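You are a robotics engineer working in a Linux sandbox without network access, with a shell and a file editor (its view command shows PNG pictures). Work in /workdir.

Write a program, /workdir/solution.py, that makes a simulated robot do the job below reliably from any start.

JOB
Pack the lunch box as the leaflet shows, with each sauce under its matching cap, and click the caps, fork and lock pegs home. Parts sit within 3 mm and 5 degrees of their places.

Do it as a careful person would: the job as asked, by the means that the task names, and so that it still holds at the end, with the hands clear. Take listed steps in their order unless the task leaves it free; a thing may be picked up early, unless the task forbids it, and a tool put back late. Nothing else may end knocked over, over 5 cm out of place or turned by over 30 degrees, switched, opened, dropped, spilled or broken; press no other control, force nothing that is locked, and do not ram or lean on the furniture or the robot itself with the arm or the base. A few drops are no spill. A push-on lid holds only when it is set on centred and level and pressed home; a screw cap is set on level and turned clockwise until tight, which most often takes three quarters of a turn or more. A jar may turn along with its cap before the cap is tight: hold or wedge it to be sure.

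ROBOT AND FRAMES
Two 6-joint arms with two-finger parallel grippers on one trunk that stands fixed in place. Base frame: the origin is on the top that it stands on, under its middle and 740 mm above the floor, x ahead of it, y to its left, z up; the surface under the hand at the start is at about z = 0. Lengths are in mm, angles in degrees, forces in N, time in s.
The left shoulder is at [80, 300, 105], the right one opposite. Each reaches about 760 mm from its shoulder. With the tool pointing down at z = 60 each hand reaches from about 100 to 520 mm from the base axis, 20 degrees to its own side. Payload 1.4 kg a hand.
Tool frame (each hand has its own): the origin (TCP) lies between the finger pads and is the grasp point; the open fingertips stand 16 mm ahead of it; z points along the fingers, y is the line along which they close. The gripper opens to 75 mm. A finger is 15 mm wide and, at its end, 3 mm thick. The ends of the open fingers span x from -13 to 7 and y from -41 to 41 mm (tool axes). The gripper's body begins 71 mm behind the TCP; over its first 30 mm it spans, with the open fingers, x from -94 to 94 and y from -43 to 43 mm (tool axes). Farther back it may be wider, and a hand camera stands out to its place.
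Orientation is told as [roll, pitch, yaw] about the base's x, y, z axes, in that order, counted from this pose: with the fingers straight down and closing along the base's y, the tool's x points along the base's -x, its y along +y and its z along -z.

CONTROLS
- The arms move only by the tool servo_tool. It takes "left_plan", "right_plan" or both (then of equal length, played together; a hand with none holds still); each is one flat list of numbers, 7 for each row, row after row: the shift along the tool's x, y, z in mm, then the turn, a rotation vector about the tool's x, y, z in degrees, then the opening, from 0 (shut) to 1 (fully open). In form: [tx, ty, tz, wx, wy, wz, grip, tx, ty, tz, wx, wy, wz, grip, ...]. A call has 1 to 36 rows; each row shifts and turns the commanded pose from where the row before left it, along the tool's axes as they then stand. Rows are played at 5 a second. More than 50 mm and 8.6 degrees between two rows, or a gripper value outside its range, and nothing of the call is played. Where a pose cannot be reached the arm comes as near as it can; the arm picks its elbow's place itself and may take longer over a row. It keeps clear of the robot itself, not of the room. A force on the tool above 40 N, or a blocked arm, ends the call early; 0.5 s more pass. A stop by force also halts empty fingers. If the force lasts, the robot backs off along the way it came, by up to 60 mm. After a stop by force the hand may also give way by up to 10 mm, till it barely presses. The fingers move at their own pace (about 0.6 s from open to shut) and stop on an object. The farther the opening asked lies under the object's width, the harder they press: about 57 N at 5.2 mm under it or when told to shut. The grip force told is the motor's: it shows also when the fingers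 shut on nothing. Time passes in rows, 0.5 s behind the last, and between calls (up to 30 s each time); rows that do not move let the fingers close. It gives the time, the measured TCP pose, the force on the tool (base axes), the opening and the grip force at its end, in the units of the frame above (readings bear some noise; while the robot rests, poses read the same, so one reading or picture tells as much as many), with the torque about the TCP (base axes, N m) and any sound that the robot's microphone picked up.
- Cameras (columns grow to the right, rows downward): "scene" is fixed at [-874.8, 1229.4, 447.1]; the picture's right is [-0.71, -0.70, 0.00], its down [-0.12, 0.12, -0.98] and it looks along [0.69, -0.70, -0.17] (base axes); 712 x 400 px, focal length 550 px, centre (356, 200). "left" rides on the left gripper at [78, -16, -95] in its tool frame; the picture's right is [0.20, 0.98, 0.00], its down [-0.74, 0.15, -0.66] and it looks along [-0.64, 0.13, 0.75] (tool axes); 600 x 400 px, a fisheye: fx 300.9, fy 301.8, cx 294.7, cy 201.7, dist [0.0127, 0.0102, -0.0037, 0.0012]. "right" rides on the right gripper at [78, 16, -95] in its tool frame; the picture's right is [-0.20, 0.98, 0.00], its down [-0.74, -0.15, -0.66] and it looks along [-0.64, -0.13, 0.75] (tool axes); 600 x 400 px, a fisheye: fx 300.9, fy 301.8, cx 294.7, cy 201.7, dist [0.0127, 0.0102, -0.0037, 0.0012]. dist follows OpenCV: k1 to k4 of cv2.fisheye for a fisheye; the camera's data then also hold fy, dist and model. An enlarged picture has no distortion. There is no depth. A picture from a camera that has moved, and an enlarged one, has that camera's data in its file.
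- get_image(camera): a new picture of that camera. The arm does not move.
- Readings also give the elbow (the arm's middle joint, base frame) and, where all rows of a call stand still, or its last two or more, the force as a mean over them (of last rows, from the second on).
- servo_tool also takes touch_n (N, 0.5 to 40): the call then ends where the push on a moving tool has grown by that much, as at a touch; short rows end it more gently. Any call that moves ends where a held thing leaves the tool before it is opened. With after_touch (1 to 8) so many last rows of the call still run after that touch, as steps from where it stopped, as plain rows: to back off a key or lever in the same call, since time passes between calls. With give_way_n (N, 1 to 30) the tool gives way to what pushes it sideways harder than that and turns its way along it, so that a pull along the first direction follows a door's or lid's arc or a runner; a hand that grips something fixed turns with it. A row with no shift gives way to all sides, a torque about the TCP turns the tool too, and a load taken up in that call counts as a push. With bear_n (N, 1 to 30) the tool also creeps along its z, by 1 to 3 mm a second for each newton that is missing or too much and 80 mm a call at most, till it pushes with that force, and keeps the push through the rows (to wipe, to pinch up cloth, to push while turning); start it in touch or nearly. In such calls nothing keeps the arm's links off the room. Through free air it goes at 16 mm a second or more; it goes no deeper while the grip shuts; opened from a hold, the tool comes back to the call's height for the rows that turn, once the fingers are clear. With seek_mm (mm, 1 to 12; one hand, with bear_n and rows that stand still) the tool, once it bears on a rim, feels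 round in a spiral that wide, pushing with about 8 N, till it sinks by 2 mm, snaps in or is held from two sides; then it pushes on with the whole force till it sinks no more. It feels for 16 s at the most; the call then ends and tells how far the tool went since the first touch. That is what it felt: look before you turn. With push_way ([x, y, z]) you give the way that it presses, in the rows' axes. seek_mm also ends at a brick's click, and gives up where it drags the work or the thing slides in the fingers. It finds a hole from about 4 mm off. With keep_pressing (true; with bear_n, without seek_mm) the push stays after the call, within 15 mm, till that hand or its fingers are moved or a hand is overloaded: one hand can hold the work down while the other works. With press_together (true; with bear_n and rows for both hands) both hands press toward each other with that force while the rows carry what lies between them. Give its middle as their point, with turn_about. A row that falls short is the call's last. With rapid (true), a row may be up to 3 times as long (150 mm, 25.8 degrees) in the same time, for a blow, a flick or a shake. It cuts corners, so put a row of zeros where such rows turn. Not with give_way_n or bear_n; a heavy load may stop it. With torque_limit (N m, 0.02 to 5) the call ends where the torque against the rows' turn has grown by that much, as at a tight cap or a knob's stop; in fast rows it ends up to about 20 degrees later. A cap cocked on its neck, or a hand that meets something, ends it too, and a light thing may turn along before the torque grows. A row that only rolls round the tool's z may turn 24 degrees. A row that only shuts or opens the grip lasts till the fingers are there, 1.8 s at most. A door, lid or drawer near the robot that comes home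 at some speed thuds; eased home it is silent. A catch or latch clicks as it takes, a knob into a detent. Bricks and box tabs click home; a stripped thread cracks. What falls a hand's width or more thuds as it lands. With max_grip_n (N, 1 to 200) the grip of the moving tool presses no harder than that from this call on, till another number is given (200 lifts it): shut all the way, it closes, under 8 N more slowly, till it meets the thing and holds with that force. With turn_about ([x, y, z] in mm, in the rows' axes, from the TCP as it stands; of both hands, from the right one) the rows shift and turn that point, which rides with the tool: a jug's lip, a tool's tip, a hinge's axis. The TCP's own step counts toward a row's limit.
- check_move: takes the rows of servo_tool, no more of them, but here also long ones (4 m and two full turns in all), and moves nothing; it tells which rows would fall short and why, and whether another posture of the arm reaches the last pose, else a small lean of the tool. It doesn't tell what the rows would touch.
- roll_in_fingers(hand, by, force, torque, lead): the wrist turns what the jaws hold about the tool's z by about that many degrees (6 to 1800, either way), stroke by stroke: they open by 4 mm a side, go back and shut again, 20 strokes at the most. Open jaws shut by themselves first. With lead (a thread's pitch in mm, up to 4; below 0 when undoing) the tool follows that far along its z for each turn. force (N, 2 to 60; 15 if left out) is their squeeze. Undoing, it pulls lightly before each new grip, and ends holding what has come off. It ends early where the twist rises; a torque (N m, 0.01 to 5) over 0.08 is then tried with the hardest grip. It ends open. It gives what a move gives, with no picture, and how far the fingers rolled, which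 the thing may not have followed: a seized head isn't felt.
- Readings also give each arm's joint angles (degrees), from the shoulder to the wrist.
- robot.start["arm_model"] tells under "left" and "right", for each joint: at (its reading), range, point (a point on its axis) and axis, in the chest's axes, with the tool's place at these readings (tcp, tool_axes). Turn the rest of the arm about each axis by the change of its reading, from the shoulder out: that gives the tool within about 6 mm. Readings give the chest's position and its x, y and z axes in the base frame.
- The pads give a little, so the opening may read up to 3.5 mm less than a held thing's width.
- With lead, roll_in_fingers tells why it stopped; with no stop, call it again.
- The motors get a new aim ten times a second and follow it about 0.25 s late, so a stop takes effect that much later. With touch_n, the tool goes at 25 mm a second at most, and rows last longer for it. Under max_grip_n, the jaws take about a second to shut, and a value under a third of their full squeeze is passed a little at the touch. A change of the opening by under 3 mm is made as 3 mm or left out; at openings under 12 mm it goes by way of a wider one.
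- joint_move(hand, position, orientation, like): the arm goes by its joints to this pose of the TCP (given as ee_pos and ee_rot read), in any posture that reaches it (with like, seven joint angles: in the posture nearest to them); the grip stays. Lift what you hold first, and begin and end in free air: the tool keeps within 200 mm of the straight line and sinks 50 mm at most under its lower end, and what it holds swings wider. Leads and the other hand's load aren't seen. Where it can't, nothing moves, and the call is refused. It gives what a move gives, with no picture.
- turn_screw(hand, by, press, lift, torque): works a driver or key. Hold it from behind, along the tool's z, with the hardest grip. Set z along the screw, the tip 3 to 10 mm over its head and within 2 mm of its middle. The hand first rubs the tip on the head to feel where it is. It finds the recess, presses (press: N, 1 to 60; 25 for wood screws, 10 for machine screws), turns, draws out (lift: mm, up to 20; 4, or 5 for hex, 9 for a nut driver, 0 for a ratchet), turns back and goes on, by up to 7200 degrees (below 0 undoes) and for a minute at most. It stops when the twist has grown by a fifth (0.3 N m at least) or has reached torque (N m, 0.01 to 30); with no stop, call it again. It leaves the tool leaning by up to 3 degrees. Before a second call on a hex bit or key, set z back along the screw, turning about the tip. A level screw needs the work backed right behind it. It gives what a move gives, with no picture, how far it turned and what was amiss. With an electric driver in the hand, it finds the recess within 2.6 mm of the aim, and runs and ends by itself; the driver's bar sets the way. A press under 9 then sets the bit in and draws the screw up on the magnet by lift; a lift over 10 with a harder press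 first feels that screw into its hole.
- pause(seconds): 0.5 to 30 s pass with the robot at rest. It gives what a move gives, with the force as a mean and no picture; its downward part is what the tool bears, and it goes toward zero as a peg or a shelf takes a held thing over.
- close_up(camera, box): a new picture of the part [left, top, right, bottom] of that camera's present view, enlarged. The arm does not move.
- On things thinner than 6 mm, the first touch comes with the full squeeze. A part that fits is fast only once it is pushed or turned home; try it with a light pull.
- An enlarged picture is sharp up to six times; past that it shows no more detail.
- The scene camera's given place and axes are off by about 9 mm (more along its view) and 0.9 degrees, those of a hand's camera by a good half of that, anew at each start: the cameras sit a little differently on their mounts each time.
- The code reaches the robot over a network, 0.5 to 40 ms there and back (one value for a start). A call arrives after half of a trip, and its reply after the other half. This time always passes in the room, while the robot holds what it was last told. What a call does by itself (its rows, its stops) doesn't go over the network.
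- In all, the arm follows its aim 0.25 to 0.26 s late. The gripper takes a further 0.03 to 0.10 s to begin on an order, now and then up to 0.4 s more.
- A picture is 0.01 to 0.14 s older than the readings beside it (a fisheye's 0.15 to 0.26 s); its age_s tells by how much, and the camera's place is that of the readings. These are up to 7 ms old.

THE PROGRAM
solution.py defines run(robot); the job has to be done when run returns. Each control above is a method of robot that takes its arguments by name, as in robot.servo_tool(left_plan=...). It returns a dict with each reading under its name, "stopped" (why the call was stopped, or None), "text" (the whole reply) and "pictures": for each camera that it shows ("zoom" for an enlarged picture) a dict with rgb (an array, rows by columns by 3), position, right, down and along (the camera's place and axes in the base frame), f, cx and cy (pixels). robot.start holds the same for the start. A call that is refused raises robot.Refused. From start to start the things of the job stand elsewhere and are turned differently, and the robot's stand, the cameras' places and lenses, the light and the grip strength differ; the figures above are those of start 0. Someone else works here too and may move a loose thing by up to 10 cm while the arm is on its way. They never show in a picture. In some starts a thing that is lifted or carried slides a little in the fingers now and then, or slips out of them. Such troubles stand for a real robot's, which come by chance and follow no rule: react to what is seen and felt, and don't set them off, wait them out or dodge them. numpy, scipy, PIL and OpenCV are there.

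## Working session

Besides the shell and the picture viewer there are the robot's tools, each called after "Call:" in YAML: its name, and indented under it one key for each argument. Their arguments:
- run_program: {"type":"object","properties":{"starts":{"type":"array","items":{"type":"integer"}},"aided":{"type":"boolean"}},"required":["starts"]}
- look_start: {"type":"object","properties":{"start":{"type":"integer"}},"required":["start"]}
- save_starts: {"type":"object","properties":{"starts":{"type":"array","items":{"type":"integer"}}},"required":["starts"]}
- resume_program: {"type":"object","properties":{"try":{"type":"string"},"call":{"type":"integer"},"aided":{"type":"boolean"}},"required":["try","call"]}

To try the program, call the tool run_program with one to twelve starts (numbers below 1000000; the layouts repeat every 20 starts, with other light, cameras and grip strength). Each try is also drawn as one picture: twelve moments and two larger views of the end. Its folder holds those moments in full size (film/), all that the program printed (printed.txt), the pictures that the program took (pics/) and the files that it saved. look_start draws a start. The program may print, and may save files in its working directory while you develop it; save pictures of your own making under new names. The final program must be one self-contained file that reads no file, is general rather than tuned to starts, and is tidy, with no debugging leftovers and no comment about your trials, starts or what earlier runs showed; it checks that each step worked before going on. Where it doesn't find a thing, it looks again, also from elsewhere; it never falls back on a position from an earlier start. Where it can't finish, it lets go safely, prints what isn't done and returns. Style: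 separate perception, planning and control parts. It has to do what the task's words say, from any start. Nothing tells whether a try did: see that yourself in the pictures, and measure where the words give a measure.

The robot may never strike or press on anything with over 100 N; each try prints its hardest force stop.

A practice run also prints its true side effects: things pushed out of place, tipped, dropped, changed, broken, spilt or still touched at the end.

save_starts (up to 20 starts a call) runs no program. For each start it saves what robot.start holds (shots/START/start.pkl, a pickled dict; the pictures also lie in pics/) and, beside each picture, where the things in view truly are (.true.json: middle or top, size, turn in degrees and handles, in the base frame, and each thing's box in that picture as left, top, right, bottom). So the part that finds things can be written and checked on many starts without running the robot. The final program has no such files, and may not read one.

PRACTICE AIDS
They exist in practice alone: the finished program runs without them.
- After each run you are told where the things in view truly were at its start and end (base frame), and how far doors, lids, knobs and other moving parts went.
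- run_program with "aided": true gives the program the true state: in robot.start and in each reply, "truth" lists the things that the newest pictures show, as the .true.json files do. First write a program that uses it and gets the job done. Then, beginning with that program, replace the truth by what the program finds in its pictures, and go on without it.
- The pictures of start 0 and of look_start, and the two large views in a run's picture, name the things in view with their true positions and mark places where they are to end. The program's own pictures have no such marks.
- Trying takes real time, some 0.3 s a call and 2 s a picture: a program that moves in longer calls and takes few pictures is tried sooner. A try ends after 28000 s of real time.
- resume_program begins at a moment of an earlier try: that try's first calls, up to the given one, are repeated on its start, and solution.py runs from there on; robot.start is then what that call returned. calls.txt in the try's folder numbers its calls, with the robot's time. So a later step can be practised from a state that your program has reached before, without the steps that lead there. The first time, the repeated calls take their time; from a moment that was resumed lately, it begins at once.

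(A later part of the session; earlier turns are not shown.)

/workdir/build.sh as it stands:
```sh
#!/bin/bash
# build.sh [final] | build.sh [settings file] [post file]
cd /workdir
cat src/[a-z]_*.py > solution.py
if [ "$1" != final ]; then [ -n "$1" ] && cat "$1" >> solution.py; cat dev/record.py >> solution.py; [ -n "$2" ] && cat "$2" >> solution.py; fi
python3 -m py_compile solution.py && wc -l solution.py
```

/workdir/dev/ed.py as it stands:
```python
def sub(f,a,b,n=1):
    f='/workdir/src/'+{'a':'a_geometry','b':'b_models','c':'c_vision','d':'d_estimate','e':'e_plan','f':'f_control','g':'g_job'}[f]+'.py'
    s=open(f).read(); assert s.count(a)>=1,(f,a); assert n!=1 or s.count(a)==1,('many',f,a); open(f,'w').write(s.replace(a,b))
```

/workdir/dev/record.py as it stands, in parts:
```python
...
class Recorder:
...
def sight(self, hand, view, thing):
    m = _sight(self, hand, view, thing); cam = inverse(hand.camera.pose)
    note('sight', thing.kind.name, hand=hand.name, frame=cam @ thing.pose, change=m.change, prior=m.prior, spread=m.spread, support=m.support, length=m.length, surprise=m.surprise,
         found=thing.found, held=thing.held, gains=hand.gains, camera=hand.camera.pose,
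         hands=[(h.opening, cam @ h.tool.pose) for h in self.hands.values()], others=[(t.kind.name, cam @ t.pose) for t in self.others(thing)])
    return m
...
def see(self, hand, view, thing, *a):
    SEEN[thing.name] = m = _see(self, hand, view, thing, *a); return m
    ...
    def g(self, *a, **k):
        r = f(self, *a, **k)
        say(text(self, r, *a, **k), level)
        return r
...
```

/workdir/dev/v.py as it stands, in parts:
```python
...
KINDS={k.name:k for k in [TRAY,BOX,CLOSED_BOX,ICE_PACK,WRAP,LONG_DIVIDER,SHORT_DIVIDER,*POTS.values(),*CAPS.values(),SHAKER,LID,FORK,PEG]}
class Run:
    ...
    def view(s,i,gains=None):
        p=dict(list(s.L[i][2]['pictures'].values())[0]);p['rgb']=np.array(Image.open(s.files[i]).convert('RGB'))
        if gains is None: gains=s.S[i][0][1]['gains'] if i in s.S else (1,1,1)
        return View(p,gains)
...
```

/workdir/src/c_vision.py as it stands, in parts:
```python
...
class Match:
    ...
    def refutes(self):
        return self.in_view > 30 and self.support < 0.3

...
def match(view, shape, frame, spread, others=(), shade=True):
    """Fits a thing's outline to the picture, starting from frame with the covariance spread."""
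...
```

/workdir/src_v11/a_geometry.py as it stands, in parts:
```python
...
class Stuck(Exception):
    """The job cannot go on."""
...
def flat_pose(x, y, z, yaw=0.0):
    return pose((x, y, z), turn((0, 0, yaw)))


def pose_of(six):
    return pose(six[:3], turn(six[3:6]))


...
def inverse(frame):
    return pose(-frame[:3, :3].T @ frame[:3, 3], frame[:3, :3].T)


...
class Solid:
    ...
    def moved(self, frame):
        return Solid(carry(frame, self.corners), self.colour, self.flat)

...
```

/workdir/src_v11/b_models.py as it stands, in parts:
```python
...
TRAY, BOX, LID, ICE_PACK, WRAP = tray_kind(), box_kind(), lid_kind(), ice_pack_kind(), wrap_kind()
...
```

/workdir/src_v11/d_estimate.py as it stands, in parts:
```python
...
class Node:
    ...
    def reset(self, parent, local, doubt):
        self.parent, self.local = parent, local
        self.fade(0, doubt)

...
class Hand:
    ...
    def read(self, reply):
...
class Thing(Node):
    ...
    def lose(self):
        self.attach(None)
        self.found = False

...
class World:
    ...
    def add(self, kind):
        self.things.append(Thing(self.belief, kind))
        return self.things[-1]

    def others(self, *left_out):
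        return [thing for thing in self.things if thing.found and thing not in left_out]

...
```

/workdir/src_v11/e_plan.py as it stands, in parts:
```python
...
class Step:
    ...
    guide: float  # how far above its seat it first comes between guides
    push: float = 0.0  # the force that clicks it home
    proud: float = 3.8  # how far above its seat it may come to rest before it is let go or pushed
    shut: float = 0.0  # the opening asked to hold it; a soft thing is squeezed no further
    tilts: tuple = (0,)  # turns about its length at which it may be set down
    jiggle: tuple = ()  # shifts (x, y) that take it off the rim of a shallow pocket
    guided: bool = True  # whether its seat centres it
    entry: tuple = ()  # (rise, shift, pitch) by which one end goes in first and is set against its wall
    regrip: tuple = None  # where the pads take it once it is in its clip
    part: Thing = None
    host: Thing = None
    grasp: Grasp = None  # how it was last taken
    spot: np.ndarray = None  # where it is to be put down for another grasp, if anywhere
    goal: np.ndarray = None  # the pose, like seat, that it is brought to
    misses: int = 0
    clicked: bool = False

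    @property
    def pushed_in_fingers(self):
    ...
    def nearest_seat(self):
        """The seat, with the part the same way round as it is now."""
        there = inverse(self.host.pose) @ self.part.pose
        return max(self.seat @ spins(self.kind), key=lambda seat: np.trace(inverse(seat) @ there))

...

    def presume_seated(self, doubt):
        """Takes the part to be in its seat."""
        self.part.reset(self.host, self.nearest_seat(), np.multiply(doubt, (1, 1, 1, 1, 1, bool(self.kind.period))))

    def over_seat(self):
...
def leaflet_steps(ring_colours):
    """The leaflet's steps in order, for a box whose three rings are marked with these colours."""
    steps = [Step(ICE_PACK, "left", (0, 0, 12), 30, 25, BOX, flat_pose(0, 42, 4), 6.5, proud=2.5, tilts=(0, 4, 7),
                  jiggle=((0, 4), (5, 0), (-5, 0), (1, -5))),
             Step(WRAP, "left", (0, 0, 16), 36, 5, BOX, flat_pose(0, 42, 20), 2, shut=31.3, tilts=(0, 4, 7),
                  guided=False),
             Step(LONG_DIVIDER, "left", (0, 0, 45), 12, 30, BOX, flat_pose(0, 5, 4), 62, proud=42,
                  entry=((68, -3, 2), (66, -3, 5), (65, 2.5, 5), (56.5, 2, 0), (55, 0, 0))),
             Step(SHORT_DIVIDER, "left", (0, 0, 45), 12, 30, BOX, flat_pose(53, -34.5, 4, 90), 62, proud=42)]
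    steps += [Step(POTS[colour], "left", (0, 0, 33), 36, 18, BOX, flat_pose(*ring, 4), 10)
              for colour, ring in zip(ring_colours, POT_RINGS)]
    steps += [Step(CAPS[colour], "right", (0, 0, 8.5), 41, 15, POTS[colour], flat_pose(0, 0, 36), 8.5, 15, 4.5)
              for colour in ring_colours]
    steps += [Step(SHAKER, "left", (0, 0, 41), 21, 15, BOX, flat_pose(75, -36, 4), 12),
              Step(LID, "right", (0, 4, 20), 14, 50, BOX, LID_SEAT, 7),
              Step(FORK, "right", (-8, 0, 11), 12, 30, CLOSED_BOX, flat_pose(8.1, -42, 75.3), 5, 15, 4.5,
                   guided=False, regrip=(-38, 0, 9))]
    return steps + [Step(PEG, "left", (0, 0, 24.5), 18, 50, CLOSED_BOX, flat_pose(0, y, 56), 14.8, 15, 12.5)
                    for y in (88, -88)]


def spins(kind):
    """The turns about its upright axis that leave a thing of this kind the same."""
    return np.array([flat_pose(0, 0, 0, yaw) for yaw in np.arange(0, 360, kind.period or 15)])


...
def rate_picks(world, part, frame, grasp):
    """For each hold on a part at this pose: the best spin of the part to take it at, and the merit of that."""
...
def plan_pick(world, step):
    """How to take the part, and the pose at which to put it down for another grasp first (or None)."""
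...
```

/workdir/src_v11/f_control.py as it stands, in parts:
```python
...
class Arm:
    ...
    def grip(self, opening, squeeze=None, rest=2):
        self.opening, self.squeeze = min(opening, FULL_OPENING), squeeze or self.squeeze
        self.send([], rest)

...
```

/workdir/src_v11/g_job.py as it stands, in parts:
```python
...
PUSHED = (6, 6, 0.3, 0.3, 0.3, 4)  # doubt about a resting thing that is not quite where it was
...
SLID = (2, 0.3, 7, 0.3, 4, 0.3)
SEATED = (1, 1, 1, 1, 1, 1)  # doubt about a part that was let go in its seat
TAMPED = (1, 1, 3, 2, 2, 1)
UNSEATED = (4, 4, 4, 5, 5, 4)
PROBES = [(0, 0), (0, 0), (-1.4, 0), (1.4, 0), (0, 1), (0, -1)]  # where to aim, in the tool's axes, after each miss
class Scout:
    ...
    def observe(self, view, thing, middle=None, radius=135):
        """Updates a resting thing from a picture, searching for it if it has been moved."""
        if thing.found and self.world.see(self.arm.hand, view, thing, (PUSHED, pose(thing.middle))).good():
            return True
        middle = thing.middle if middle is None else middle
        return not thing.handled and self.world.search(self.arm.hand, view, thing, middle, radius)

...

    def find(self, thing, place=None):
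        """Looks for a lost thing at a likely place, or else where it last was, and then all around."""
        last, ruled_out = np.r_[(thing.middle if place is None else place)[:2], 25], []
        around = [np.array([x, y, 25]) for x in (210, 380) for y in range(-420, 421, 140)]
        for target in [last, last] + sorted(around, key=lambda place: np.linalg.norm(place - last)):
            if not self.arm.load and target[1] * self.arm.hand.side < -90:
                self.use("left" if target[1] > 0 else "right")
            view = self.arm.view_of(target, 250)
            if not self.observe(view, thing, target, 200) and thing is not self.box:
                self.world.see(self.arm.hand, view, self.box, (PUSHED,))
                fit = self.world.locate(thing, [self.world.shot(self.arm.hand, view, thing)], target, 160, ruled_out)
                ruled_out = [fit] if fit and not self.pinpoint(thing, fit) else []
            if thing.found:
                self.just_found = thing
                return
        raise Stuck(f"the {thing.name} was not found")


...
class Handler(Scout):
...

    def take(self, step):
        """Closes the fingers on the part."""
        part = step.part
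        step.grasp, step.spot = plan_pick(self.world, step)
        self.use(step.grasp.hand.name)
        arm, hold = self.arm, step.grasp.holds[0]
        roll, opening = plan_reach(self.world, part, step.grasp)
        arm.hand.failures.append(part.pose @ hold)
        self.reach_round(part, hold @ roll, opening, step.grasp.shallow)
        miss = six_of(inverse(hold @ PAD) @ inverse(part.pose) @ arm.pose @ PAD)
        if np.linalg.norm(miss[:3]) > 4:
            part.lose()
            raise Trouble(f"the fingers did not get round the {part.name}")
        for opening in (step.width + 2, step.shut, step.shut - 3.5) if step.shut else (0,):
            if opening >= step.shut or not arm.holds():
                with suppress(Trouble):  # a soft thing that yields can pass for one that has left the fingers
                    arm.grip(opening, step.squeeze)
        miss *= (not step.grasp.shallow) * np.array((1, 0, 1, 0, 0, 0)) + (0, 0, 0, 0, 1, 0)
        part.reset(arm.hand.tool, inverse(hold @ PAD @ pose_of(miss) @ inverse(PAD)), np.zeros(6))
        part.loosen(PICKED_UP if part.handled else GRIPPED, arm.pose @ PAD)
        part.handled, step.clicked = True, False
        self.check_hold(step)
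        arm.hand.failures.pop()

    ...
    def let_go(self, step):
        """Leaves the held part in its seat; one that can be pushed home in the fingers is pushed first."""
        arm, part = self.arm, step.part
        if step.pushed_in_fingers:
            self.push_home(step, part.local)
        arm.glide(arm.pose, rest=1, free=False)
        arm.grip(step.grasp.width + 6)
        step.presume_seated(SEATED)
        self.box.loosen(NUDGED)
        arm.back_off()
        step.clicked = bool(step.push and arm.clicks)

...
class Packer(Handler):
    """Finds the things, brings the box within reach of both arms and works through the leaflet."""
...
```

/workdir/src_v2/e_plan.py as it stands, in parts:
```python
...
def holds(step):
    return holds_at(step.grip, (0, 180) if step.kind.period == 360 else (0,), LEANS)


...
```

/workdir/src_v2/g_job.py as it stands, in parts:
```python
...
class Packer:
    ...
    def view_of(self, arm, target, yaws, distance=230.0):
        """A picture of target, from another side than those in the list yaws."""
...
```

```bash
cd /workdir/dev; export OMP_NUM_THREADS=1; cat > wr2.py <<'E'
"""wr2.py runs: the wrap's offset measured in the picture after its release, against the truth"""
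from v import *
import re
T={l.split()[0]:[float(x) for x in l.split('[')[1].split(']')[0].split()] for l in open('/tmp/wr.txt') if '_start' in l}
rows=[]
for a in sys.argv[1:]:
  for d in sorted(glob.glob(f'/workdir/runs/{a}*')):
    n=d.split('/')[-1]
    if n not in T: continue
    R=Run(n);i=int(re.findall(r'set@(\d+) wrap True',open(d+'/trace.txt').read())[-1])
    kb=[k for m,k in R.S[i] if m=='lunch box'][0];kw=[k for m,k in R.S[i] if m=='wrap'][0]
    B=kb['frame']@pose_of(kb['change']);v=R.view(i)
    seat=B@flat_pose(0,42,20);seat=max(seat@spins(WRAP),key=lambda s:np.trace(s[:3,:3].T@kw['frame'][:3,:3]))
    O=[(s,f) for s,f in R.others(kw)]
    out=[]
    for doubt in ((3,3,.2,1,.3,2),(3,3,1,1,1,2)):
        f=match(v,WRAP.shape,seat,np.diag(np.square(doubt)),O)
        e=(inverse(B)@seat@pose_of(f.change))[:3,3]-(0,42,20);out+=list(e)
    cam=inverse(B)[:3,3]-(0,42,36);sg=np.sign(cam[0])
    rows.append([sg*T[n][0],T[n][1],sg*out[0],out[1],sg*out[3],out[4],out[5]])
    print(n,np.round(rows[-1],1),f'{f.support:.2f}','cam',cam.round(),flush=True)
r=np.array(rows)
for j in (2,4): print((r[:,j:j+2]-r[:,:2]).mean(0).round(2),(r[:,j:j+2]-r[:,:2]).std(0).round(2),np.corrcoef(r[:,0],r[:,j])[0,1].round(2))
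E
python3 wr2.py 054 056 062; sed -n 1,110p ../src/d_estimate.py
```

```text
054_start52 [ 0.4  0.5 -0.3  0.8  0.1  0.7  0.1] 0.86 cam [172. -61. 128.]
054_start53 [ 0.9  0.4 -0.3  1.2  0.1  1.   0.3] 0.88 cam [183. -59. 138.]
054_start54 [-0.4  0.7 -2.2  0.6 -1.3  0.4  0.6] 0.89 cam [181. -56. 147.]
054_start55 [ 0.6 -1.  -0.3 -0.   0.3 -0.   0.1] 0.93 cam [179. -61. 136.]
054_start56 [-0.1  0.9 -1.2  1.7 -0.4  1.7  0.5] 0.90 cam [177. -67. 130.]
054_start57 [-0.   0.4 -1.   1.2 -0.1  0.9  0.5] 0.92 cam [193. -67. 136.]
054_start58 [-0.4  0.1 -1.3  0.6 -0.4  0.4  0.6] 0.92 cam [171. -65. 149.]
054_start59 [ 0.7 -0.5 -0.3  0.2  0.3  0.1  0.5] 0.80 cam [164. -59. 149.]
054_start60 [-0.4  0.4 -1.2  1.  -0.2  0.9  0.5] 0.91 cam [177. -61. 134.]
054_start61 [ 0.1 -0.  -0.4  0.6  0.3  0.5  0.5] 0.93 cam [176. -57. 137.]
054_start62 [ 0.7  0.1 -0.4  0.6  0.2  0.6  0.2] 0.83 cam [187. -64. 137.]
054_start63 [-0.   0.7 -1.3  1.2 -0.5  0.9  0.8] 0.75 cam [176. -63. 126.]
056_start52 [0.7 0.1 0.1 0.9 0.6 0.7 0.4] 0.84 cam [169. -60. 131.]
056_start64 [-1.2  0.6 -1.6  0.7 -0.5  0.4  0.6] 0.92 cam [183. -67. 142.]
056_start65 [-1.7 -0.2 -3.1  0.3 -2.   0.1  0.5] 0.85 cam [182. -65. 154.]
056_start66 [ 1.1  0.1 -0.2  0.6  0.5  0.5  0.4] 0.92 cam [175. -60. 142.]
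056_start67 [ 0.   0.7 -0.5  1.  -0.4  1.  -0.2] 0.78 cam [165. -71. 145.]
056_start68 [-0.1 -0.  -1.2  0.7 -0.6  0.6  0.5] 0.89 cam [176. -59. 131.]
056_start69 [ 0.7  0.4 -0.8  0.9 -0.3  0.9  0.2] 0.89 cam [186. -59. 136.]
056_start70 [ 0.2  0.4 -1.1  0.6  0.1  0.4  0.6] 0.94 cam [179. -64. 137.]
056_start71 [ 0.2  1.2 -0.5  1.2  0.1  1.   0.5] 0.79 cam [172. -49. 142.]
056_start79 [-1.6 -0.4 -2.7  0.1 -1.5 -0.1  0.7] 0.82 cam [165. -60. 148.]
056_start80 [ 1.4 -0.7  1.1 -0.2  1.8 -0.2  0.3] 0.80 cam [172. -60. 141.]
056_start81 [-0.9 -0.  -1.5  0.2 -0.8  0.1  0.4] 0.78 cam [176. -61. 146.]
062_start87 [ 1.   0.   0.   0.3  0.3 -0.   0.6] 0.86 cam [171. -62. 148.]
062_start88 [ 0.1 -0.  -1.   0.8 -0.5  0.6  0.3] 0.94 cam [172. -57. 132.]
062_start89 [ 2.7 -0.   1.5  0.3  1.5  0.3 -0. ] 0.87 cam [170. -70. 125.]
062_start90 [-0.4  0.1 -1.   0.1 -1.   0.1  0.1] 0.93 cam [-63. -32. 177.]
062_start91 [-0.1  0.1 -0.6  1.   0.4  0.7  0.8] 0.95 cam [175. -62. 134.]
062_start92 [ 0.  -0.1 -1.5  0.4 -0.5 -0.1  0.6] 0.81 cam [187. -59. 129.]
062_start93 [-0.3  0.1 -1.3  0.5 -0.1  0.5  0.4] 0.93 cam [172. -64. 130.]
062_start94 [-1.1 -0.5 -2.7  0.4 -1.6  0.3  0.3] 0.81 cam [191. -67. 138.]
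062_start95 [-0.   1.  -1.   1.3 -0.5  1.1  0.4] 0.87 cam [183. -67. 138.]
062_start96 [-1.2  1.2 -1.9  0.9 -1.3  0.8  0.5] 0.86 cam [183. -60. 132.]
062_start97 [ 0.3 -0.6 -1.2 -0.  -0.1 -0.3  0.4] 0.77 cam [181. -62. 138.]
062_start98 [-0.2  0.2 -0.8  0.8 -0.1  0.7  0.4] 0.85 cam [177. -70. 144.]
[-0.99  0.48] [0.36 0.29] 0.92
[-0.27  0.33] [0.41 0.31] 0.87


# ======================================================================================
# Perception: where the arms and the things are
# ======================================================================================

# Doubts are standard deviations of a shift (x, y, z) and a turn (about x, y, z).
SLACK = np.array([0.5, 0.5, 0.5, 0.12, 0.12, 0.12])
PICTURE_DOUBT = np.array([0.1, 0.1, 0.1, 0.08, 0.08, 0.05])
BASE_BACKLASH = 0.12


class Belief:
    """A Kalman filter over the errors of all poses, the arms' own included."""

    def __init__(self):
        self.nodes, self.spread = [], np.zeros((0, 0))

    def enrol(self, node):
        self.nodes.append(node)
        self.spread = np.pad(self.spread, (0, 6))
        return slice(len(self.spread) - 6, len(self.spread))

    def between(self, camera, node):
        """How the errors move node as the camera sees it, and the covariance of that."""
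        frame = node.pose
        rates = node.rates(frame) - camera.rates(frame)
        return rates, rates @ self.spread @ rates.T + np.diag((node.vagueness * PICTURE_DOUBT) ** 2)

    def learn(self, camera, node, found):
        """Takes in a match of node, whatever prior it was made with."""
        inv = np.linalg.inv
        rates, prior = self.between(camera, node)
        after = inv(inv(found.spread) - inv(found.prior) + inv(prior))
        gain = self.spread @ rates.T @ inv(prior)
        change = after @ inv(found.spread) @ found.change
        goal = inverse(camera.pose) @ node.pose @ pose_of(rates @ gain @ change)
        for _ in range(3):
            for each in self.nodes:
                each.correct(gain[each.slot] @ change)
            change = six_of(inverse(node.pose) @ camera.pose @ goal)
        self.spread -= gain @ (prior - after) @ gain.T
        self.spread = (self.spread + self.spread.T) / 2


class Node:
    """An uncertain pose relative to a parent that carries it along, or to the base frame."""
    vagueness = 1.0

    def __init__(self, belief, parent, local, doubt):
        self.belief, self.slot = belief, belief.enrol(self)
        self.reset(parent, local, doubt)

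    @property
    def pose(self):
        return self.parent.pose @ self.local if self.parent else self.local

    def own_rates(self, frame):
        return adjoint(inverse(frame) @ self.pose)

    def rates(self, frame):
        """How each error of the belief moves this node, in the axes of frame."""
        rates = self.parent.rates(frame) if self.parent else np.zeros((6, len(self.belief.spread)))
        rates[:, self.slot] = self.own_rates(frame)
        return rates

    def correct(self, change):
        self.local = self.local @ pose_of(change)

    def reset(self, parent, local, doubt):
        self.parent, self.local = parent, local
        self.fade(0, doubt)

    def fade(self, share, doubt):
        """Keeps only a share of what was known of this error; the rest is new, with this doubt."""
        self.belief.spread[self.slot] *= share
        self.belief.spread[:, self.slot] *= share
        self.loosen(np.sqrt(1 - share ** 2) * np.array(doubt))

    def loosen(self, doubt, frame=None):
        """Adds doubt, given in the node's own axes or in those of frame."""
        spread = np.diag(doubt) if frame is None else adjoint(inverse(self.pose) @ frame) * doubt
        self.belief.spread[self.slot, self.slot] += spread @ spread.T

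    def attach(self, parent):
        """Hands the node to another parent, where it is."""
        frame, change = self.pose, np.eye(len(self.belief.spread))
        change[self.slot] = self.rates(frame) - (parent.rates(frame) if parent else 0)
        self.belief.spread = change @ self.belief.spread @ change.T
        self.parent, self.local = parent, inverse(parent.pose) @ frame if parent else frame


class Joints(Node):
    """An arm's joints; their errors are the offsets of their readings."""

    def __init__(self, belief, foot, side, angles):
        super().__init__(belief, foot, np.eye(4), (0.7, 1, 1, 3, 3, 4))
        self.side, self.angles, self.offsets, self.stand = side, angles, np.zeros(6), inverse(foot.local)
        self.correct(0)

    def own_rates(self, frame):
        root = inverse(frame) @ self.parent.pose @ self.stand
        return np.array([adjoint(root @ joint)[:, 3:] @ axis for joint, axis in self.axes]).T

    def correct(self, change):
        self.offsets = self.offsets + change
        tool, self.axes = chain(self.side, self.angles + self.offsets)
        self.local = self.stand @ tool
```

```bash
cd /workdir; cat > /tmp/e.py <<'E'
import sys; sys.path.insert(0,'/workdir/dev')
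from ed import sub
sub('e','''    regrip: tuple = None  # where the pads take it once it is in its clip
''','''    regrip: tuple = None  # where the pads take it once it is in its clip
    leeway: tuple = (1, 1, 1, 1, 1, 1)  # the doubt about it once it is let go in its seat
''')
sub('e','''    def presume_seated(self, doubt):
        """Takes the part to be in its seat."""
        self.part.reset(self.host, self.nearest_seat(), np.multiply(doubt, (1, 1, 1, 1, 1, bool(self.kind.period))))
''','''    def presume_seated(self, doubt=None):
        """Takes the part to be in its seat."""
        doubt = np.multiply(doubt or self.leeway, (1, 1, 1, 1, 1, bool(self.kind.period)))
        self.part.reset(self.host, self.nearest_seat(), doubt)
''')
sub('e','''flat_pose(0, 42, 20), 2, shut=31.3, tilts=(0, 4, 7),
                  guided=False),''','''flat_pose(0, 42, 20.8), 2, shut=31.3, tilts=(0, 4, 7),
                  guided=False, leeway=(3, 3, 0.2, 1, 0.3, 2)),''')
sub('g','''SEATED = (1, 1, 1, 1, 1, 1)  # doubt about a part that was let go in its seat
TAMPED = (1, 1, 3, 2, 2, 1)
''','''TAMPED = (1, 1, 3, 2, 2, 1)  # doubt about a part that was pressed into its seat
''')
s=open('/workdir/src/g_job.py').read().replace('presume_seated(SEATED)','presume_seated()');open('/workdir/src/g_job.py','w').write(s)
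sub('g','''        for opening in (step.width + 2, step.shut, step.shut - 3.5) if step.shut else (0,):
            if opening >= step.shut or not arm.holds():
                with suppress(Trouble):  # a soft thing that yields can pass for one that has left the fingers
                    arm.grip(opening, step.squeeze)
''','''        self.close_on(step)
''')
sub('g','''    def take(self, step):
        """Closes the fingers on the part."""
''','''    def close_on(self, step):
        """Shuts the fingers; on a soft part, only just so far that they hold it."""
        for opening in (step.shut, step.shut, step.shut - 3) if step.shut else (0,):
            with suppress(Trouble):  # a soft thing that yields can pass for one that has left the fingers
                if step.shut:
                    self.arm.grip(step.width + 2, step.squeeze)
                self.arm.grip(opening, step.squeeze)
            if self.arm.holds():
                return

    def take(self, step):
        """Gets the part into the fingers, without lifting it."""
''')
sub('g','''    def find(self, thing, place=None):
        """Looks for a lost thing at a likely place, or else where it last was, and then all around."""
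        last, ruled_out = np.r_[(thing.middle if place is None else place)[:2], 25], []
''','''    def follow_struck(self, view, missed):
        """Follows the waiting parts that a falling one has moved. One that is missed a second time is given up."""
        for part in self.world.others():
            waits = not part.handled and part.kind not in (TRAY, self.box.kind)
            if waits and self.world.sight(self.arm.hand, view, part).refutes() and not self.observe(view, part):
                if part in missed:
                    part.lose()
                missed.add(part)

    def find(self, thing, place=None):
        """Looks for a lost thing at a likely place, or else where it last was, and then all around."""
        last, ruled_out, missed = np.r_[(thing.middle if place is None else place)[:2], 25], [], set()
''')
sub('g','''            view = self.arm.view_of(target, 250)
            if not self.observe(view, thing, target, 200) and thing is not self.box:
                self.world.see(self.arm.hand, view, self.box, (PUSHED,))
''','''            view = self.arm.view_of(target, 250)
            if not self.observe(view, thing, target, 200) and thing is not self.box:
                self.world.see(self.arm.hand, view, self.box, (PUSHED,))
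                self.follow_struck(view, missed)
''')
E
python3 /tmp/e.py; awk 'length>120' src/*.py; grep -n SEATED src/*.py; cat dev/res.sh; cat dev/record.py; cat dev/resume.py 2>/dev/null; sed -n 360,385p src/e_plan.py
```

```text
src/g_job.py:14:UNSEATED = (4, 4, 4, 5, 5, 4)
src/g_job.py:366:                part.loosen(UNSEATED)
src/g_job.py:367:            seen = self.world.see(arm.hand, view, part, (UNSEATED,))
#!/bin/bash
# res.sh RUN CALL "settings" [post]
cd /workdir; d=$(ls -d runs/$1*); ls $d/ck$2.pkl || exit
printf "VERBOSE=0\nRESUME='/workdir/$d/ck$2.pkl';BASE=$2\n$3\n" > dev/r.py; ./build.sh dev/r.py $4; date


# ---- development recorder ----
import pickle, traceback, time
LOG = []; WALL = {}; T0 = time.time()
class Recorder:
    def __init__(self, robot):
        self._r = robot; self.start = robot.start; self.Refused = robot.Refused; self.n = 0
        self._log('start', {}, robot.start)
    def _log(self, name, kw, r):
        s = dict(r); s['pictures'] = {c: {k: v for k, v in p.items() if k != 'rgb'} for c, p in (r.get('pictures') or {}).items()}
        LOG.append((name, kw, s))
    def __getattr__(self, name):
        def call(**kw):
            t0 = time.time(); r = getattr(self._r, name)(**kw); WALL[name] = WALL.get(name, 0) + time.time() - t0; self._log(name, kw, r); return r
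        return call
NOTES = []
def note(*a, **k): NOTES.append((len(LOG) - 1, a, k))
_sight = World.sight
def sight(self, hand, view, thing):
    m = _sight(self, hand, view, thing); cam = inverse(hand.camera.pose)
    note('sight', thing.kind.name, hand=hand.name, frame=cam @ thing.pose, change=m.change, prior=m.prior, spread=m.spread, support=m.support, length=m.length, surprise=m.surprise,
         found=thing.found, held=thing.held, gains=hand.gains, camera=hand.camera.pose,
         hands=[(h.opening, cam @ h.tool.pose) for h in self.hands.values()], others=[(t.kind.name, cam @ t.pose) for t in self.others(thing)])
    return m
World.sight = sight
_shot = World.shot
def shot(self, hand, view, thing):
    cam = inverse(hand.camera.pose)
    note('shot', thing.kind.name, hand=hand.name, camera=hand.camera.pose, gains=hand.gains,
         hands=[(h.opening, cam @ h.tool.pose) for h in self.hands.values()], others=[(t.kind.name, cam @ t.pose) for t in self.others(thing)])
    return _shot(self, hand, view, thing)
World.shot = shot
_send = Arm.send
def send(self, aims, rest, *a):
    ok = _send(self, aims, rest, *a)
    note('send', self.name, aim=self.aim.copy(), q=self.hand.joints.angles.copy(), sag=self.sag.copy(), pose=self.pose, ok=ok); return ok
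Arm.send = send
VERBOSE = globals().get('VERBOSE', 1)
SEEN = {}
_see = World.see
def see(self, hand, view, thing, *a):
    SEEN[thing.name] = m = _see(self, hand, view, thing, *a); return m
World.see = see
TRACE = []
def say(text, level=1):
    TRACE.append(text)
    if VERBOSE >= level: print(text, end='')
def after(cls, name, text, level=1):
    f = getattr(cls, name)
    def g(self, *a, **k):
        r = f(self, *a, **k)
        say(text(self, r, *a, **k), level)
        return r
    setattr(cls, name, g)
def _n(v, d=1): return '[' + ' '.join(f'{x:.{d}f}' for x in np.ravel(v)) + ']'
def _s(t): m = SEEN.get(t.name); return f'{m.support:.2f}/{m.length:.0f}' if m else '-'
def _at(): return f'@{len(LOG) - 1}'
def _extra(arm): return arm.reply.get('heard') or ''
def _truth(name, place):
    key = {'lock peg': 'peg'}.get(name, name.replace(' cap', ' pot cap'))
    for _, _, r in LOG[::-1][:3]:
        ts = [t for t in r.get('truth') or [] if key in t['name'] and ('cap' in key) == ('cap' in t['name'])]
        if ts:
            t = min(ts, key=lambda t: np.linalg.norm(t['centre'] - place)); return f" true {_n(t['centre'], 0)} {t.get('tilt')}"
    return ''
def _lean(tool): return f"yaw {yaw_of(tool @ DOWN):.0f} lean {np.degrees(np.arcsin(-tool[2, 0])):.0f} roll {np.degrees(np.arcsin(tool[2, 1])):.0f}"
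after(Handler, 'take', lambda s, r, step: f"{step.part.name}{_at()} {s.arm.name} {_s(step.part)} {_lean(s.arm.pose)} w {s.arm.hand.opening} F {s.arm.reply[s.arm.name + '_finger_force']}"
      + (f" -> {_n(step.spot[:3, 3], 0)} tilt {tilt_of(step.spot):.0f} {_lean(step.spot @ step.grasp.holds[0])}" if step.spot is not None else '') + '\n')
after(Handler, 'watch', lambda s, r, step, **k: f"  see{_at()} {_s(step.part)} {_s(s.box)} {_s(step.host)} chg {_n(SEEN[step.part.name].change)} off {_n(step.offset())}\n", 2)
after(Handler, 'lower', lambda s, r, step, rise: f"  down{_at()} {_n(step.offset())} F {s.arm.reply[s.arm.name + '_force']} {_extra(s.arm)}\n" if rise < step.guide else '')
after(Arm, 'press', lambda s, r, force, *a: f"  press{_at()} {-force[2]:.0f} z {s.pose[2, 3]:.1f} F {s.reply[s.name + '_force']} {_extra(s)}\n")
after(Handler, 'inspect', lambda s, r, step: f"  set{_at()} {step.part.name} {r} {_s(step.part)} {_n(step.error())} {'CLICK' * step.clicked}\n")
after(Handler, 'drag', lambda s, r, *a: f"drag {s.arm.name} -> {_n(s.box.pose[:2, 3])} {yaw_of(s.box.pose):.0f}\n")
def _located(s, fit, thing, shots, *a):
    note('fit', thing.kind.name, frame=fit and fit.frame)
    return f"  locate{_at()} {len(shots)} " + (f"m {fit.merit:.0f} n {len(fit.sightings)} {_n(carry(fit.frame, (0, 0, thing.kind.shape.height / 2)), 0)} {tilt_of(fit.frame):.0f}\n" if fit else 'none\n')
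after(World, 'locate', _located)
after(Scout, 'find', lambda s, r, thing, *a: f"found {thing.name}{_at()} {_n(thing.middle, 0)} {tilt_of(thing.pose):.0f}{_truth(thing.name, thing.middle)}\n", 0)
after(Packer, 'prepare', lambda s, r: f"missing {[t.name for t in s.world.things if not t.found]} box {_n(s.box.pose[:2, 3])} {yaw_of(s.box.pose):.0f}{_at()}\n", 0)
_recover = Arm.recover
def recover(self, trouble):
    TRACE.append(f'TROUBLE{_at()} {trouble}\n'); print(_at(), end=' '); return _recover(self, trouble)
Arm.recover = recover
RESUME = globals().get('RESUME')
_KINDS = {k.name: k for k in [TRAY, BOX, CLOSED_BOX, ICE_PACK, WRAP, LONG_DIVIDER, SHORT_DIVIDER, *POTS.values(), *CAPS.values(), SHAKER, LID, FORK, PEG]}
class _Save(pickle.Pickler):
    def persistent_id(self, o):
        if isinstance(o, type) and globals().get(o.__name__) is o and o.__module__ == Packer.__module__: return ('class', o.__name__)
        if isinstance(o, Kind): return ('kind', o.name)
        if isinstance(o, Shape): return ('holder', [k.name for k in _KINDS.values() if k.holder is o][0])
        if isinstance(o, Recorder): return ('robot', '')
        if isinstance(o, dict) and 'pictures' in o: return ('reply', '')
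def _load(path, robot):
    class Load(pickle.Unpickler):
        def persistent_load(self, p):
            return {'class': lambda n: globals()[n], 'kind': lambda n: _KINDS[n], 'holder': lambda n: _KINDS[n].holder, 'robot': lambda n: robot, 'reply': lambda n: robot.start}[p[0]](p[1])
    return Load(open(path, 'rb')).load()
_advance = Packer.advance
def advance(self, step):
    say(f'[{self.steps.index(step)}{_at()}] ')
    _Save(open(f'ck{len(LOG) - 1 + globals().get("BASE", 0)}.pkl', 'wb')).dump(self)
    return _advance(self, step)
Packer.advance = advance
def _resume(robot):
    packer = _load(RESUME, robot)
    colours = [c for s in packer.steps for c in POTS if s.kind is POTS[c]]
    for old, new in zip(packer.steps, leaflet_steps(colours)):
        old.__dict__.update({k: v for k, v in new.__dict__.items() if k not in ('part', 'host', 'goal', 'grasp', 'spot', 'clicked', 'misses')})
    for t in packer.world.hands.values(): t.__dict__.setdefault('failures', [])
    try: packer.work()
    except Stuck as e: print('STUCK', e); packer.finish()
_run = run
def run(robot):
    try: (_resume if RESUME else _run)(Recorder(robot))
    except Exception: print(traceback.format_exc()[-500:])
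    finally: TRACE.append(f'wall {time.time() - T0:.0f} cpu {time.process_time():.0f} { {k: round(v) for k, v in WALL.items()} }\n'); pickle.dump((LOG, NOTES), open('log.pkl', 'wb')); open('trace.txt', 'w').write(''.join(TRACE))
np.set_printoptions(suppress=True, linewidth=200)
            onward = via.max(0)
            best = weaker(picks, onward).argmax()
            options.append((weaker(picks, onward)[best] - 0.12 * count, best, spots[via[:, best].argmax()]))
    return options


def plan_put_down(world, part, grasp):
    """Any pose at which the held part can be left."""
    grasp = grasp.only(inverse(part.local))
    rated = [(rate_spots(world, part, spots, grasp)[:, 0], spots) for spots in free_spots(world, part)]
    options = [(merits.max(), spots[merits.argmax()]) for merits, spots in rated if merits.max() > 0]
    if not options:
        raise Stuck(f"there is no place to put the {part.name} down")
    spot = max(options, key=lambda option: option[0])[1]
    return spot @ rate_picks(world, part, spot, grasp)[0][0]


def plan_reach(world, part, grasp):
    """The roll of the hold and the opening that bring the fingers round the part, between what is next to it."""
    options = [(0, 12)] + [(roll, 8) for roll in (0, 4, -4, 7, -7, 10, -10, 14, -14) if not grasp.shallow]
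    options = [(PAD @ pose(axes=turn((roll, 0, 0))) @ inverse(PAD), grasp.width + spare) for roll, spare in options]
    rooms = [clearance(hand_points(opening), part.pose @ grasp.holds @ roll, world.obstacles(part), 1.0)[0]
             for roll, opening in options]
    return options[np.argmax(rooms) if max(rooms) > 0 else 0]
```

```bash
cd /workdir; cat > dev/x_upto.py <<'E'

# ---- experiment: stop once so many steps are done ----
_carry = Packer.carry_out
def carry_out(self, step):
    if len(self.done) >= UPTO: raise Stuck('test over')
    _carry(self, step)
Packer.carry_out = carry_out
E
dev/res.sh 062_start90 261 "UPTO=7" dev/x_upto.py
```

```text
runs/062_start90/ck261.pkl
2632 solution.py
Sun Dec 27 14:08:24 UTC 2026
```

Call:
resume_program:
  try: "062_start90"
  call: 261
  aided: true

```text
start 90: the program ran to its end; ended at 470 s after 7 calls; force stops 0; side effects: none; picture: runs/063_start90/film.png
truly, at the start (base frame, mm): lunch box middle [366.0, 31.0, 33.0], turned -1.0 degrees; ice pack middle [414.0, 382.0, 12.0], turned -88.0 degrees; rolled lettuce wrap middle [344.0, 379.0, 20.0], turned -88.0 degrees; long divider middle [285.0, 365.0, 30.0], turned -88.0 degrees; short divider middle [289.0, 231.0, 30.0], turned -88.0 degrees; ketchup pot middle [230.0, 359.0, 26.0], turned -88.0 degrees; mustard pot middle [232.0, 289.0, 26.0], turned -88.0 degrees; mayo pot middle [228.0, 429.0, 27.0], turned -88.0 degrees; mini shaker middle [232.0, 219.0, 29.0], turned -88.0 degrees; lunch box lid middle [368.0, -227.0, 20.0], turned -88.0 degrees; red pot cap middle [313.0, -374.0, 10.0], turned -88.0 degrees; yellow pot cap middle [449.0, -369.0, 10.0], turned -88.0 degrees; white pot cap middle [381.0, -372.0, 10.0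], turned -88.0 degrees; lunch fork middle [244.0, -223.0, 17.0], turned -88.0 degrees; lock peg middle [419.0, 235.0, 19.0], turned -88.0 degrees; lock peg middle [354.0, 233.0, 19.0], turned -88.0 degrees
truly, at the end (base frame, mm): lunch box middle [207.0, 5.0, 33.0], turned 45.0 degrees; ice pack middle [178.0, 34.0, 12.0], turned -135.0 degrees; rolled lettuce wrap middle [178.0, 35.0, 36.0], turned -136.0 degrees; long divider middle [203.0, 8.0, 30.0], turned 45.0 degrees; short divider middle [269.0, 17.0, 30.0], turned -46.0 degrees; ketchup pot middle [230.0, 278.0, 22.0], turned -37.0 degrees; mustard pot middle [256.0, 249.0, 26.0], turned -94.0 degrees; mayo pot middle [228.0, 428.0, 27.0], turned -88.0 degrees; mini shaker middle [232.0, 219.0, 29.0], turned -88.0 degrees; lunch box lid middle [368.0, -227.0, 20.0], turned -88.0 degrees; red pot cap middle [313.0, -374.0, 10.0], turned -88.0 degrees; yellow pot cap middle [449.0, -369.0, 10.0], turned -88.0 degrees; white pot cap middle [381.0, -372.0, 10.0], turned -88.0 degrees; lunch fork middle [244.0, -223.0, 17.0], turned -88.0 degrees; lock peg middle [419.0, 235.0, 19.0], turned -88.0 degrees; lock peg middle [354.0, 232.0, 19.0], turned -88.0 degrees
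found ketchup pot@6 [231 273 26] 90 true [230 278 22] 90
STUCK the ketchup pot lies where the fingers cannot take it
```

```bash
cd /workdir; ls runs | tail -3; cat runs/063_start90/trace.txt | cut -c1-200; diff -r src_v11 src | head -120; cat dev/lib.py | head -40
```

```text
062_start97
062_start98
063_start90
[4@0]   locate@2 1 m 90 n 1 [231 272 28] 89
  locate@6 3 m 401 n 3 [231 273 26] 90
found ketchup pot@6 [231 273 26] 90 true [230 278 22] 90
wall 636 cpu 13 {'servo_tool': 28, 'get_image': 5}
diff -r src_v11/e_plan.py src/e_plan.py
43a44
>     leeway: tuple = (1, 1, 1, 1, 1, 1)  # the doubt about it once it is let go in its seat
83c84
<     def presume_seated(self, doubt):
---
>     def presume_seated(self, doubt=None):
85c86,87
<         self.part.reset(self.host, self.nearest_seat(), np.multiply(doubt, (1, 1, 1, 1, 1, bool(self.kind.period))))
---
>         doubt = np.multiply(doubt or self.leeway, (1, 1, 1, 1, 1, bool(self.kind.period)))
>         self.part.reset(self.host, self.nearest_seat(), doubt)
102,103c104,105
<              Step(WRAP, "left", (0, 0, 16), 36, 5, BOX, flat_pose(0, 42, 20), 2, shut=31.3, tilts=(0, 4, 7),
<                   guided=False),
---
>              Step(WRAP, "left", (0, 0, 16), 36, 5, BOX, flat_pose(0, 42, 20.8), 2, shut=31.3, tilts=(0, 4, 7),
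>                   guided=False, leeway=(3, 3, 0.2, 1, 0.3, 2)),
diff -r src_v11/g_job.py src/g_job.py
13,14c13
< SEATED = (1, 1, 1, 1, 1, 1)  # doubt about a part that was let go in its seat
< TAMPED = (1, 1, 3, 2, 2, 1)
---
> TAMPED = (1, 1, 3, 2, 2, 1)  # doubt about a part that was pressed into its seat
101a101,109
>     def follow_struck(self, view, missed):
>         """Follows the waiting parts that a falling one has moved. One that is missed a second time is given up."""
>         for part in self.world.others():
>             waits = not part.handled and part.kind not in (TRAY, self.box.kind)
>             if waits and self.world.sight(self.arm.hand, view, part).refutes() and not self.observe(view, part):
>                 if part in missed:
>                     part.lose()
>                 missed.add(part)
> 
104c112
<         last, ruled_out = np.r_[(thing.middle if place is None else place)[:2], 25], []
---
>         last, ruled_out, missed = np.r_[(thing.middle if place is None else place)[:2], 25], [], set()
111a120
>                 self.follow_struck(view, missed)
182a192,201
>     def close_on(self, step):
>         """Shuts the fingers; on a soft part, only just so far that they hold it."""
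>         for opening in (step.shut, step.shut, step.shut - 3) if step.shut else (0,):
>             with suppress(Trouble):  # a soft thing that yields can pass for one that has left the fingers
>                 if step.shut:
>                     self.arm.grip(step.width + 2, step.squeeze)
>                 self.arm.grip(opening, step.squeeze)
>             if self.arm.holds():
>                 return
> 
184c203
<         """Closes the fingers on the part."""
---
>         """Gets the part into the fingers, without lifting it."""
196,199c215
<         for opening in (step.width + 2, step.shut, step.shut - 3.5) if step.shut else (0,):
<             if opening >= step.shut or not arm.holds():
<                 with suppress(Trouble):  # a soft thing that yields can pass for one that has left the fingers
<                     arm.grip(opening, step.squeeze)
---
>         self.close_on(step)
289c305
<         step.presume_seated(SEATED)
---
>         step.presume_seated()
353c369
<                 step.presume_seated(SEATED)
---
>                 step.presume_seated()
358c374
<             step.presume_seated(SEATED)
---
>             step.presume_seated()
import sys,pickle,json,time,glob
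for _f in sorted(glob.glob('/workdir/src/[a-z]_*.py')):
    exec(compile(open(_f).read(),_f,'exec'))
from PIL import Image
from scipy.optimize import least_squares
np.set_printoptions(precision=2,suppress=True,linewidth=200)
def overlay(view,sets,scale=1):
    im=cv2.resize(view.rgb.clip(0,255).astype(np.uint8),None,fx=scale,fy=scale,interpolation=cv2.INTER_CUBIC)
    for px,col in sets:
        for u,v in px:
            if abs(u)<5000 and abs(v)<5000: cv2.circle(im,(int(((u+.5)*scale-.5)*16),int(((v+.5)*scale-.5)*16)),14,col,-1,cv2.LINE_AA,4)
    return im
def sheet(ims,cols,out='/workdir/pics/m.png',scale=1):
    h=max(i.shape[0] for i in ims);w=max(i.shape[1] for i in ims)
    W=np.zeros((h*((len(ims)+cols-1)//cols),w*cols,3),np.uint8)
    for k,i in enumerate(ims): W[h*(k//cols):h*(k//cols)+i.shape[0],w*(k%cols):w*(k%cols)+i.shape[1]]=i
    if scale!=1: W=cv2.resize(W,None,fx=scale,fy=scale,interpolation=cv2.INTER_AREA)
    Image.fromarray(W).save(out)
def show(view,solids,T,others=(),scale=1):
    c=Contour(view,solids,T,others)
    if not len(c.points): return overlay(view,[],scale)
    o,w=c.borders(view,3);ok=((abs(o)<2.5*np.hypot(.3,.12*c.scale)[:,None])&(w>.15)).any(1)
    return overlay(view,[(c.pixels[~ok],(255,0,255)),(c.pixels[ok],(255,255,0))],scale)
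def shape_rates(view,c,S,S2,T):
    """pixel shift of contour c when solids S become S2 (same corner order)"""
    out=np.zeros(len(c.points));S=S.looks;S2=S2.looks
    for i,(a,b) in enumerate(zip(S,S2)):
        m=c.owners==i
        if not m.any() or np.allclose(a.corners,b.corners): continue
        if not hasattr(c,'loc'): c.loc={}
        if i not in c.loc:
            A,B=a.corners[a.edges[:,0]],a.corners[a.edges[:,1]];P=c.points[m][:,None]
            t=(((P-A)*(B-A)).sum(2)/((B-A)**2).sum(1)).clip(0,1)
            e=np.linalg.norm(A+t[...,None]*(B-A)-P,axis=2).argmin(1);c.loc[i]=(a.edges[e],t[np.arange(len(e)),e][:,None])
        e,t=c.loc[i]
        Q=b.corners[e[:,0]]*(1-t)+b.corners[e[:,1]]*t
        out[m]=((view.pixels(carry(T,Q))-c.pixels[m])*c.normals[m]).sum(1)
    return out
def bundle(V,model,d,free,reaches=(6,4,3,3),sig={},verbose=True):
    """V: dicts with view, id (shared pose), T via poses[id] @ v.get('L'); prior (T0, cov); others(v)"""
```

View /workdir/start0/pics/000_left.png

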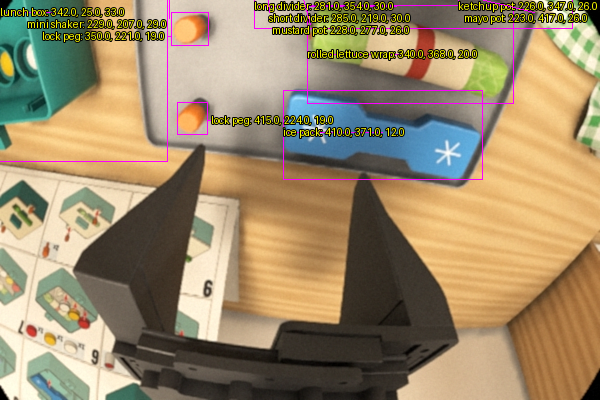

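```bash
cd /workdir; ./build.sh final; cd dev; export OMP_NUM_THREADS=1; cat > blk.py <<'E'
"""blk.py: planning a pick of the blocked pot from a checkpoint"""
from v import *
class Dummy: start=None
def load(path):
    class Load(pickle.Unpickler):
        def persistent_load(self,p):
            return {'class':lambda n:lib_globals[n],'kind':lambda n:KINDS[n],'holder':lambda n:KINDS[n].holder,'robot':lambda n:Dummy,'reply':lambda n:None}[p[0]](p[1])
    return Load(open(path,'rb')).load()
import lib; lib_globals=lib.__dict__
def scene():
    P=load('/workdir/runs/062_start90/ck261.pkl');R=Run('063_start90')
    k=[k for i,a,k in R.N if a[0]=='shot'][-1]
    fit=[k['frame'] for i,a,k in R.N if a[0]=='fit'][-1]
    S={s.kind.name:s for s in P.steps}
    S['mustard pot'].part.reset(None,k['camera']@dict(k['others'])['mustard pot'],np.zeros(6))
    S['ketchup pot'].part.reset(None,fit,np.zeros(6));S['ketchup pot'].part.found=True
    return P,S
def show(P,s):
    t=time.time()
    try: g,spot=plan_pick(P.world,s);print(s.kind.name,g.hand.name,'merit',rate_picks(P.world,s.part,s.part.pose,g)[1],'spot',None if spot is None else spot[:3,3],f'{time.time()-t:.1f}s')
    except Stuck as e: print(e,f'{time.time()-t:.1f}s')
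if __name__=='__main__':
    P,S=scene()
    print([s.kind.name for s in P.todo]);print(S['mustard pot'].part.middle,S['ketchup pot'].part.middle,S['shaker'].part.middle)
    for n in('ketchup pot','mustard pot','shaker'): show(P,S[n])
    S['mustard pot'].part.found=False;show(P,S['ketchup pot'])
E
python3 blk.py
```

```text
2504 solution.py
['ketchup pot', 'mustard pot', 'mayo pot', 'red cap', 'yellow cap', 'white cap', 'shaker', 'lid', 'fork', 'lock peg', 'lock peg']
[258.73 245.51  25.96] [231.33 272.9   26.06] [234.42 215.6   28.48]
the ketchup pot lies where the fingers cannot take it 5.3s
mustard pot left merit [0.71] spot None 0.1s
shaker left merit [1.44] spot None 0.1s
ketchup pot left merit [1.43] spot [393.96  92.81  18.1 ] 4.8s
```

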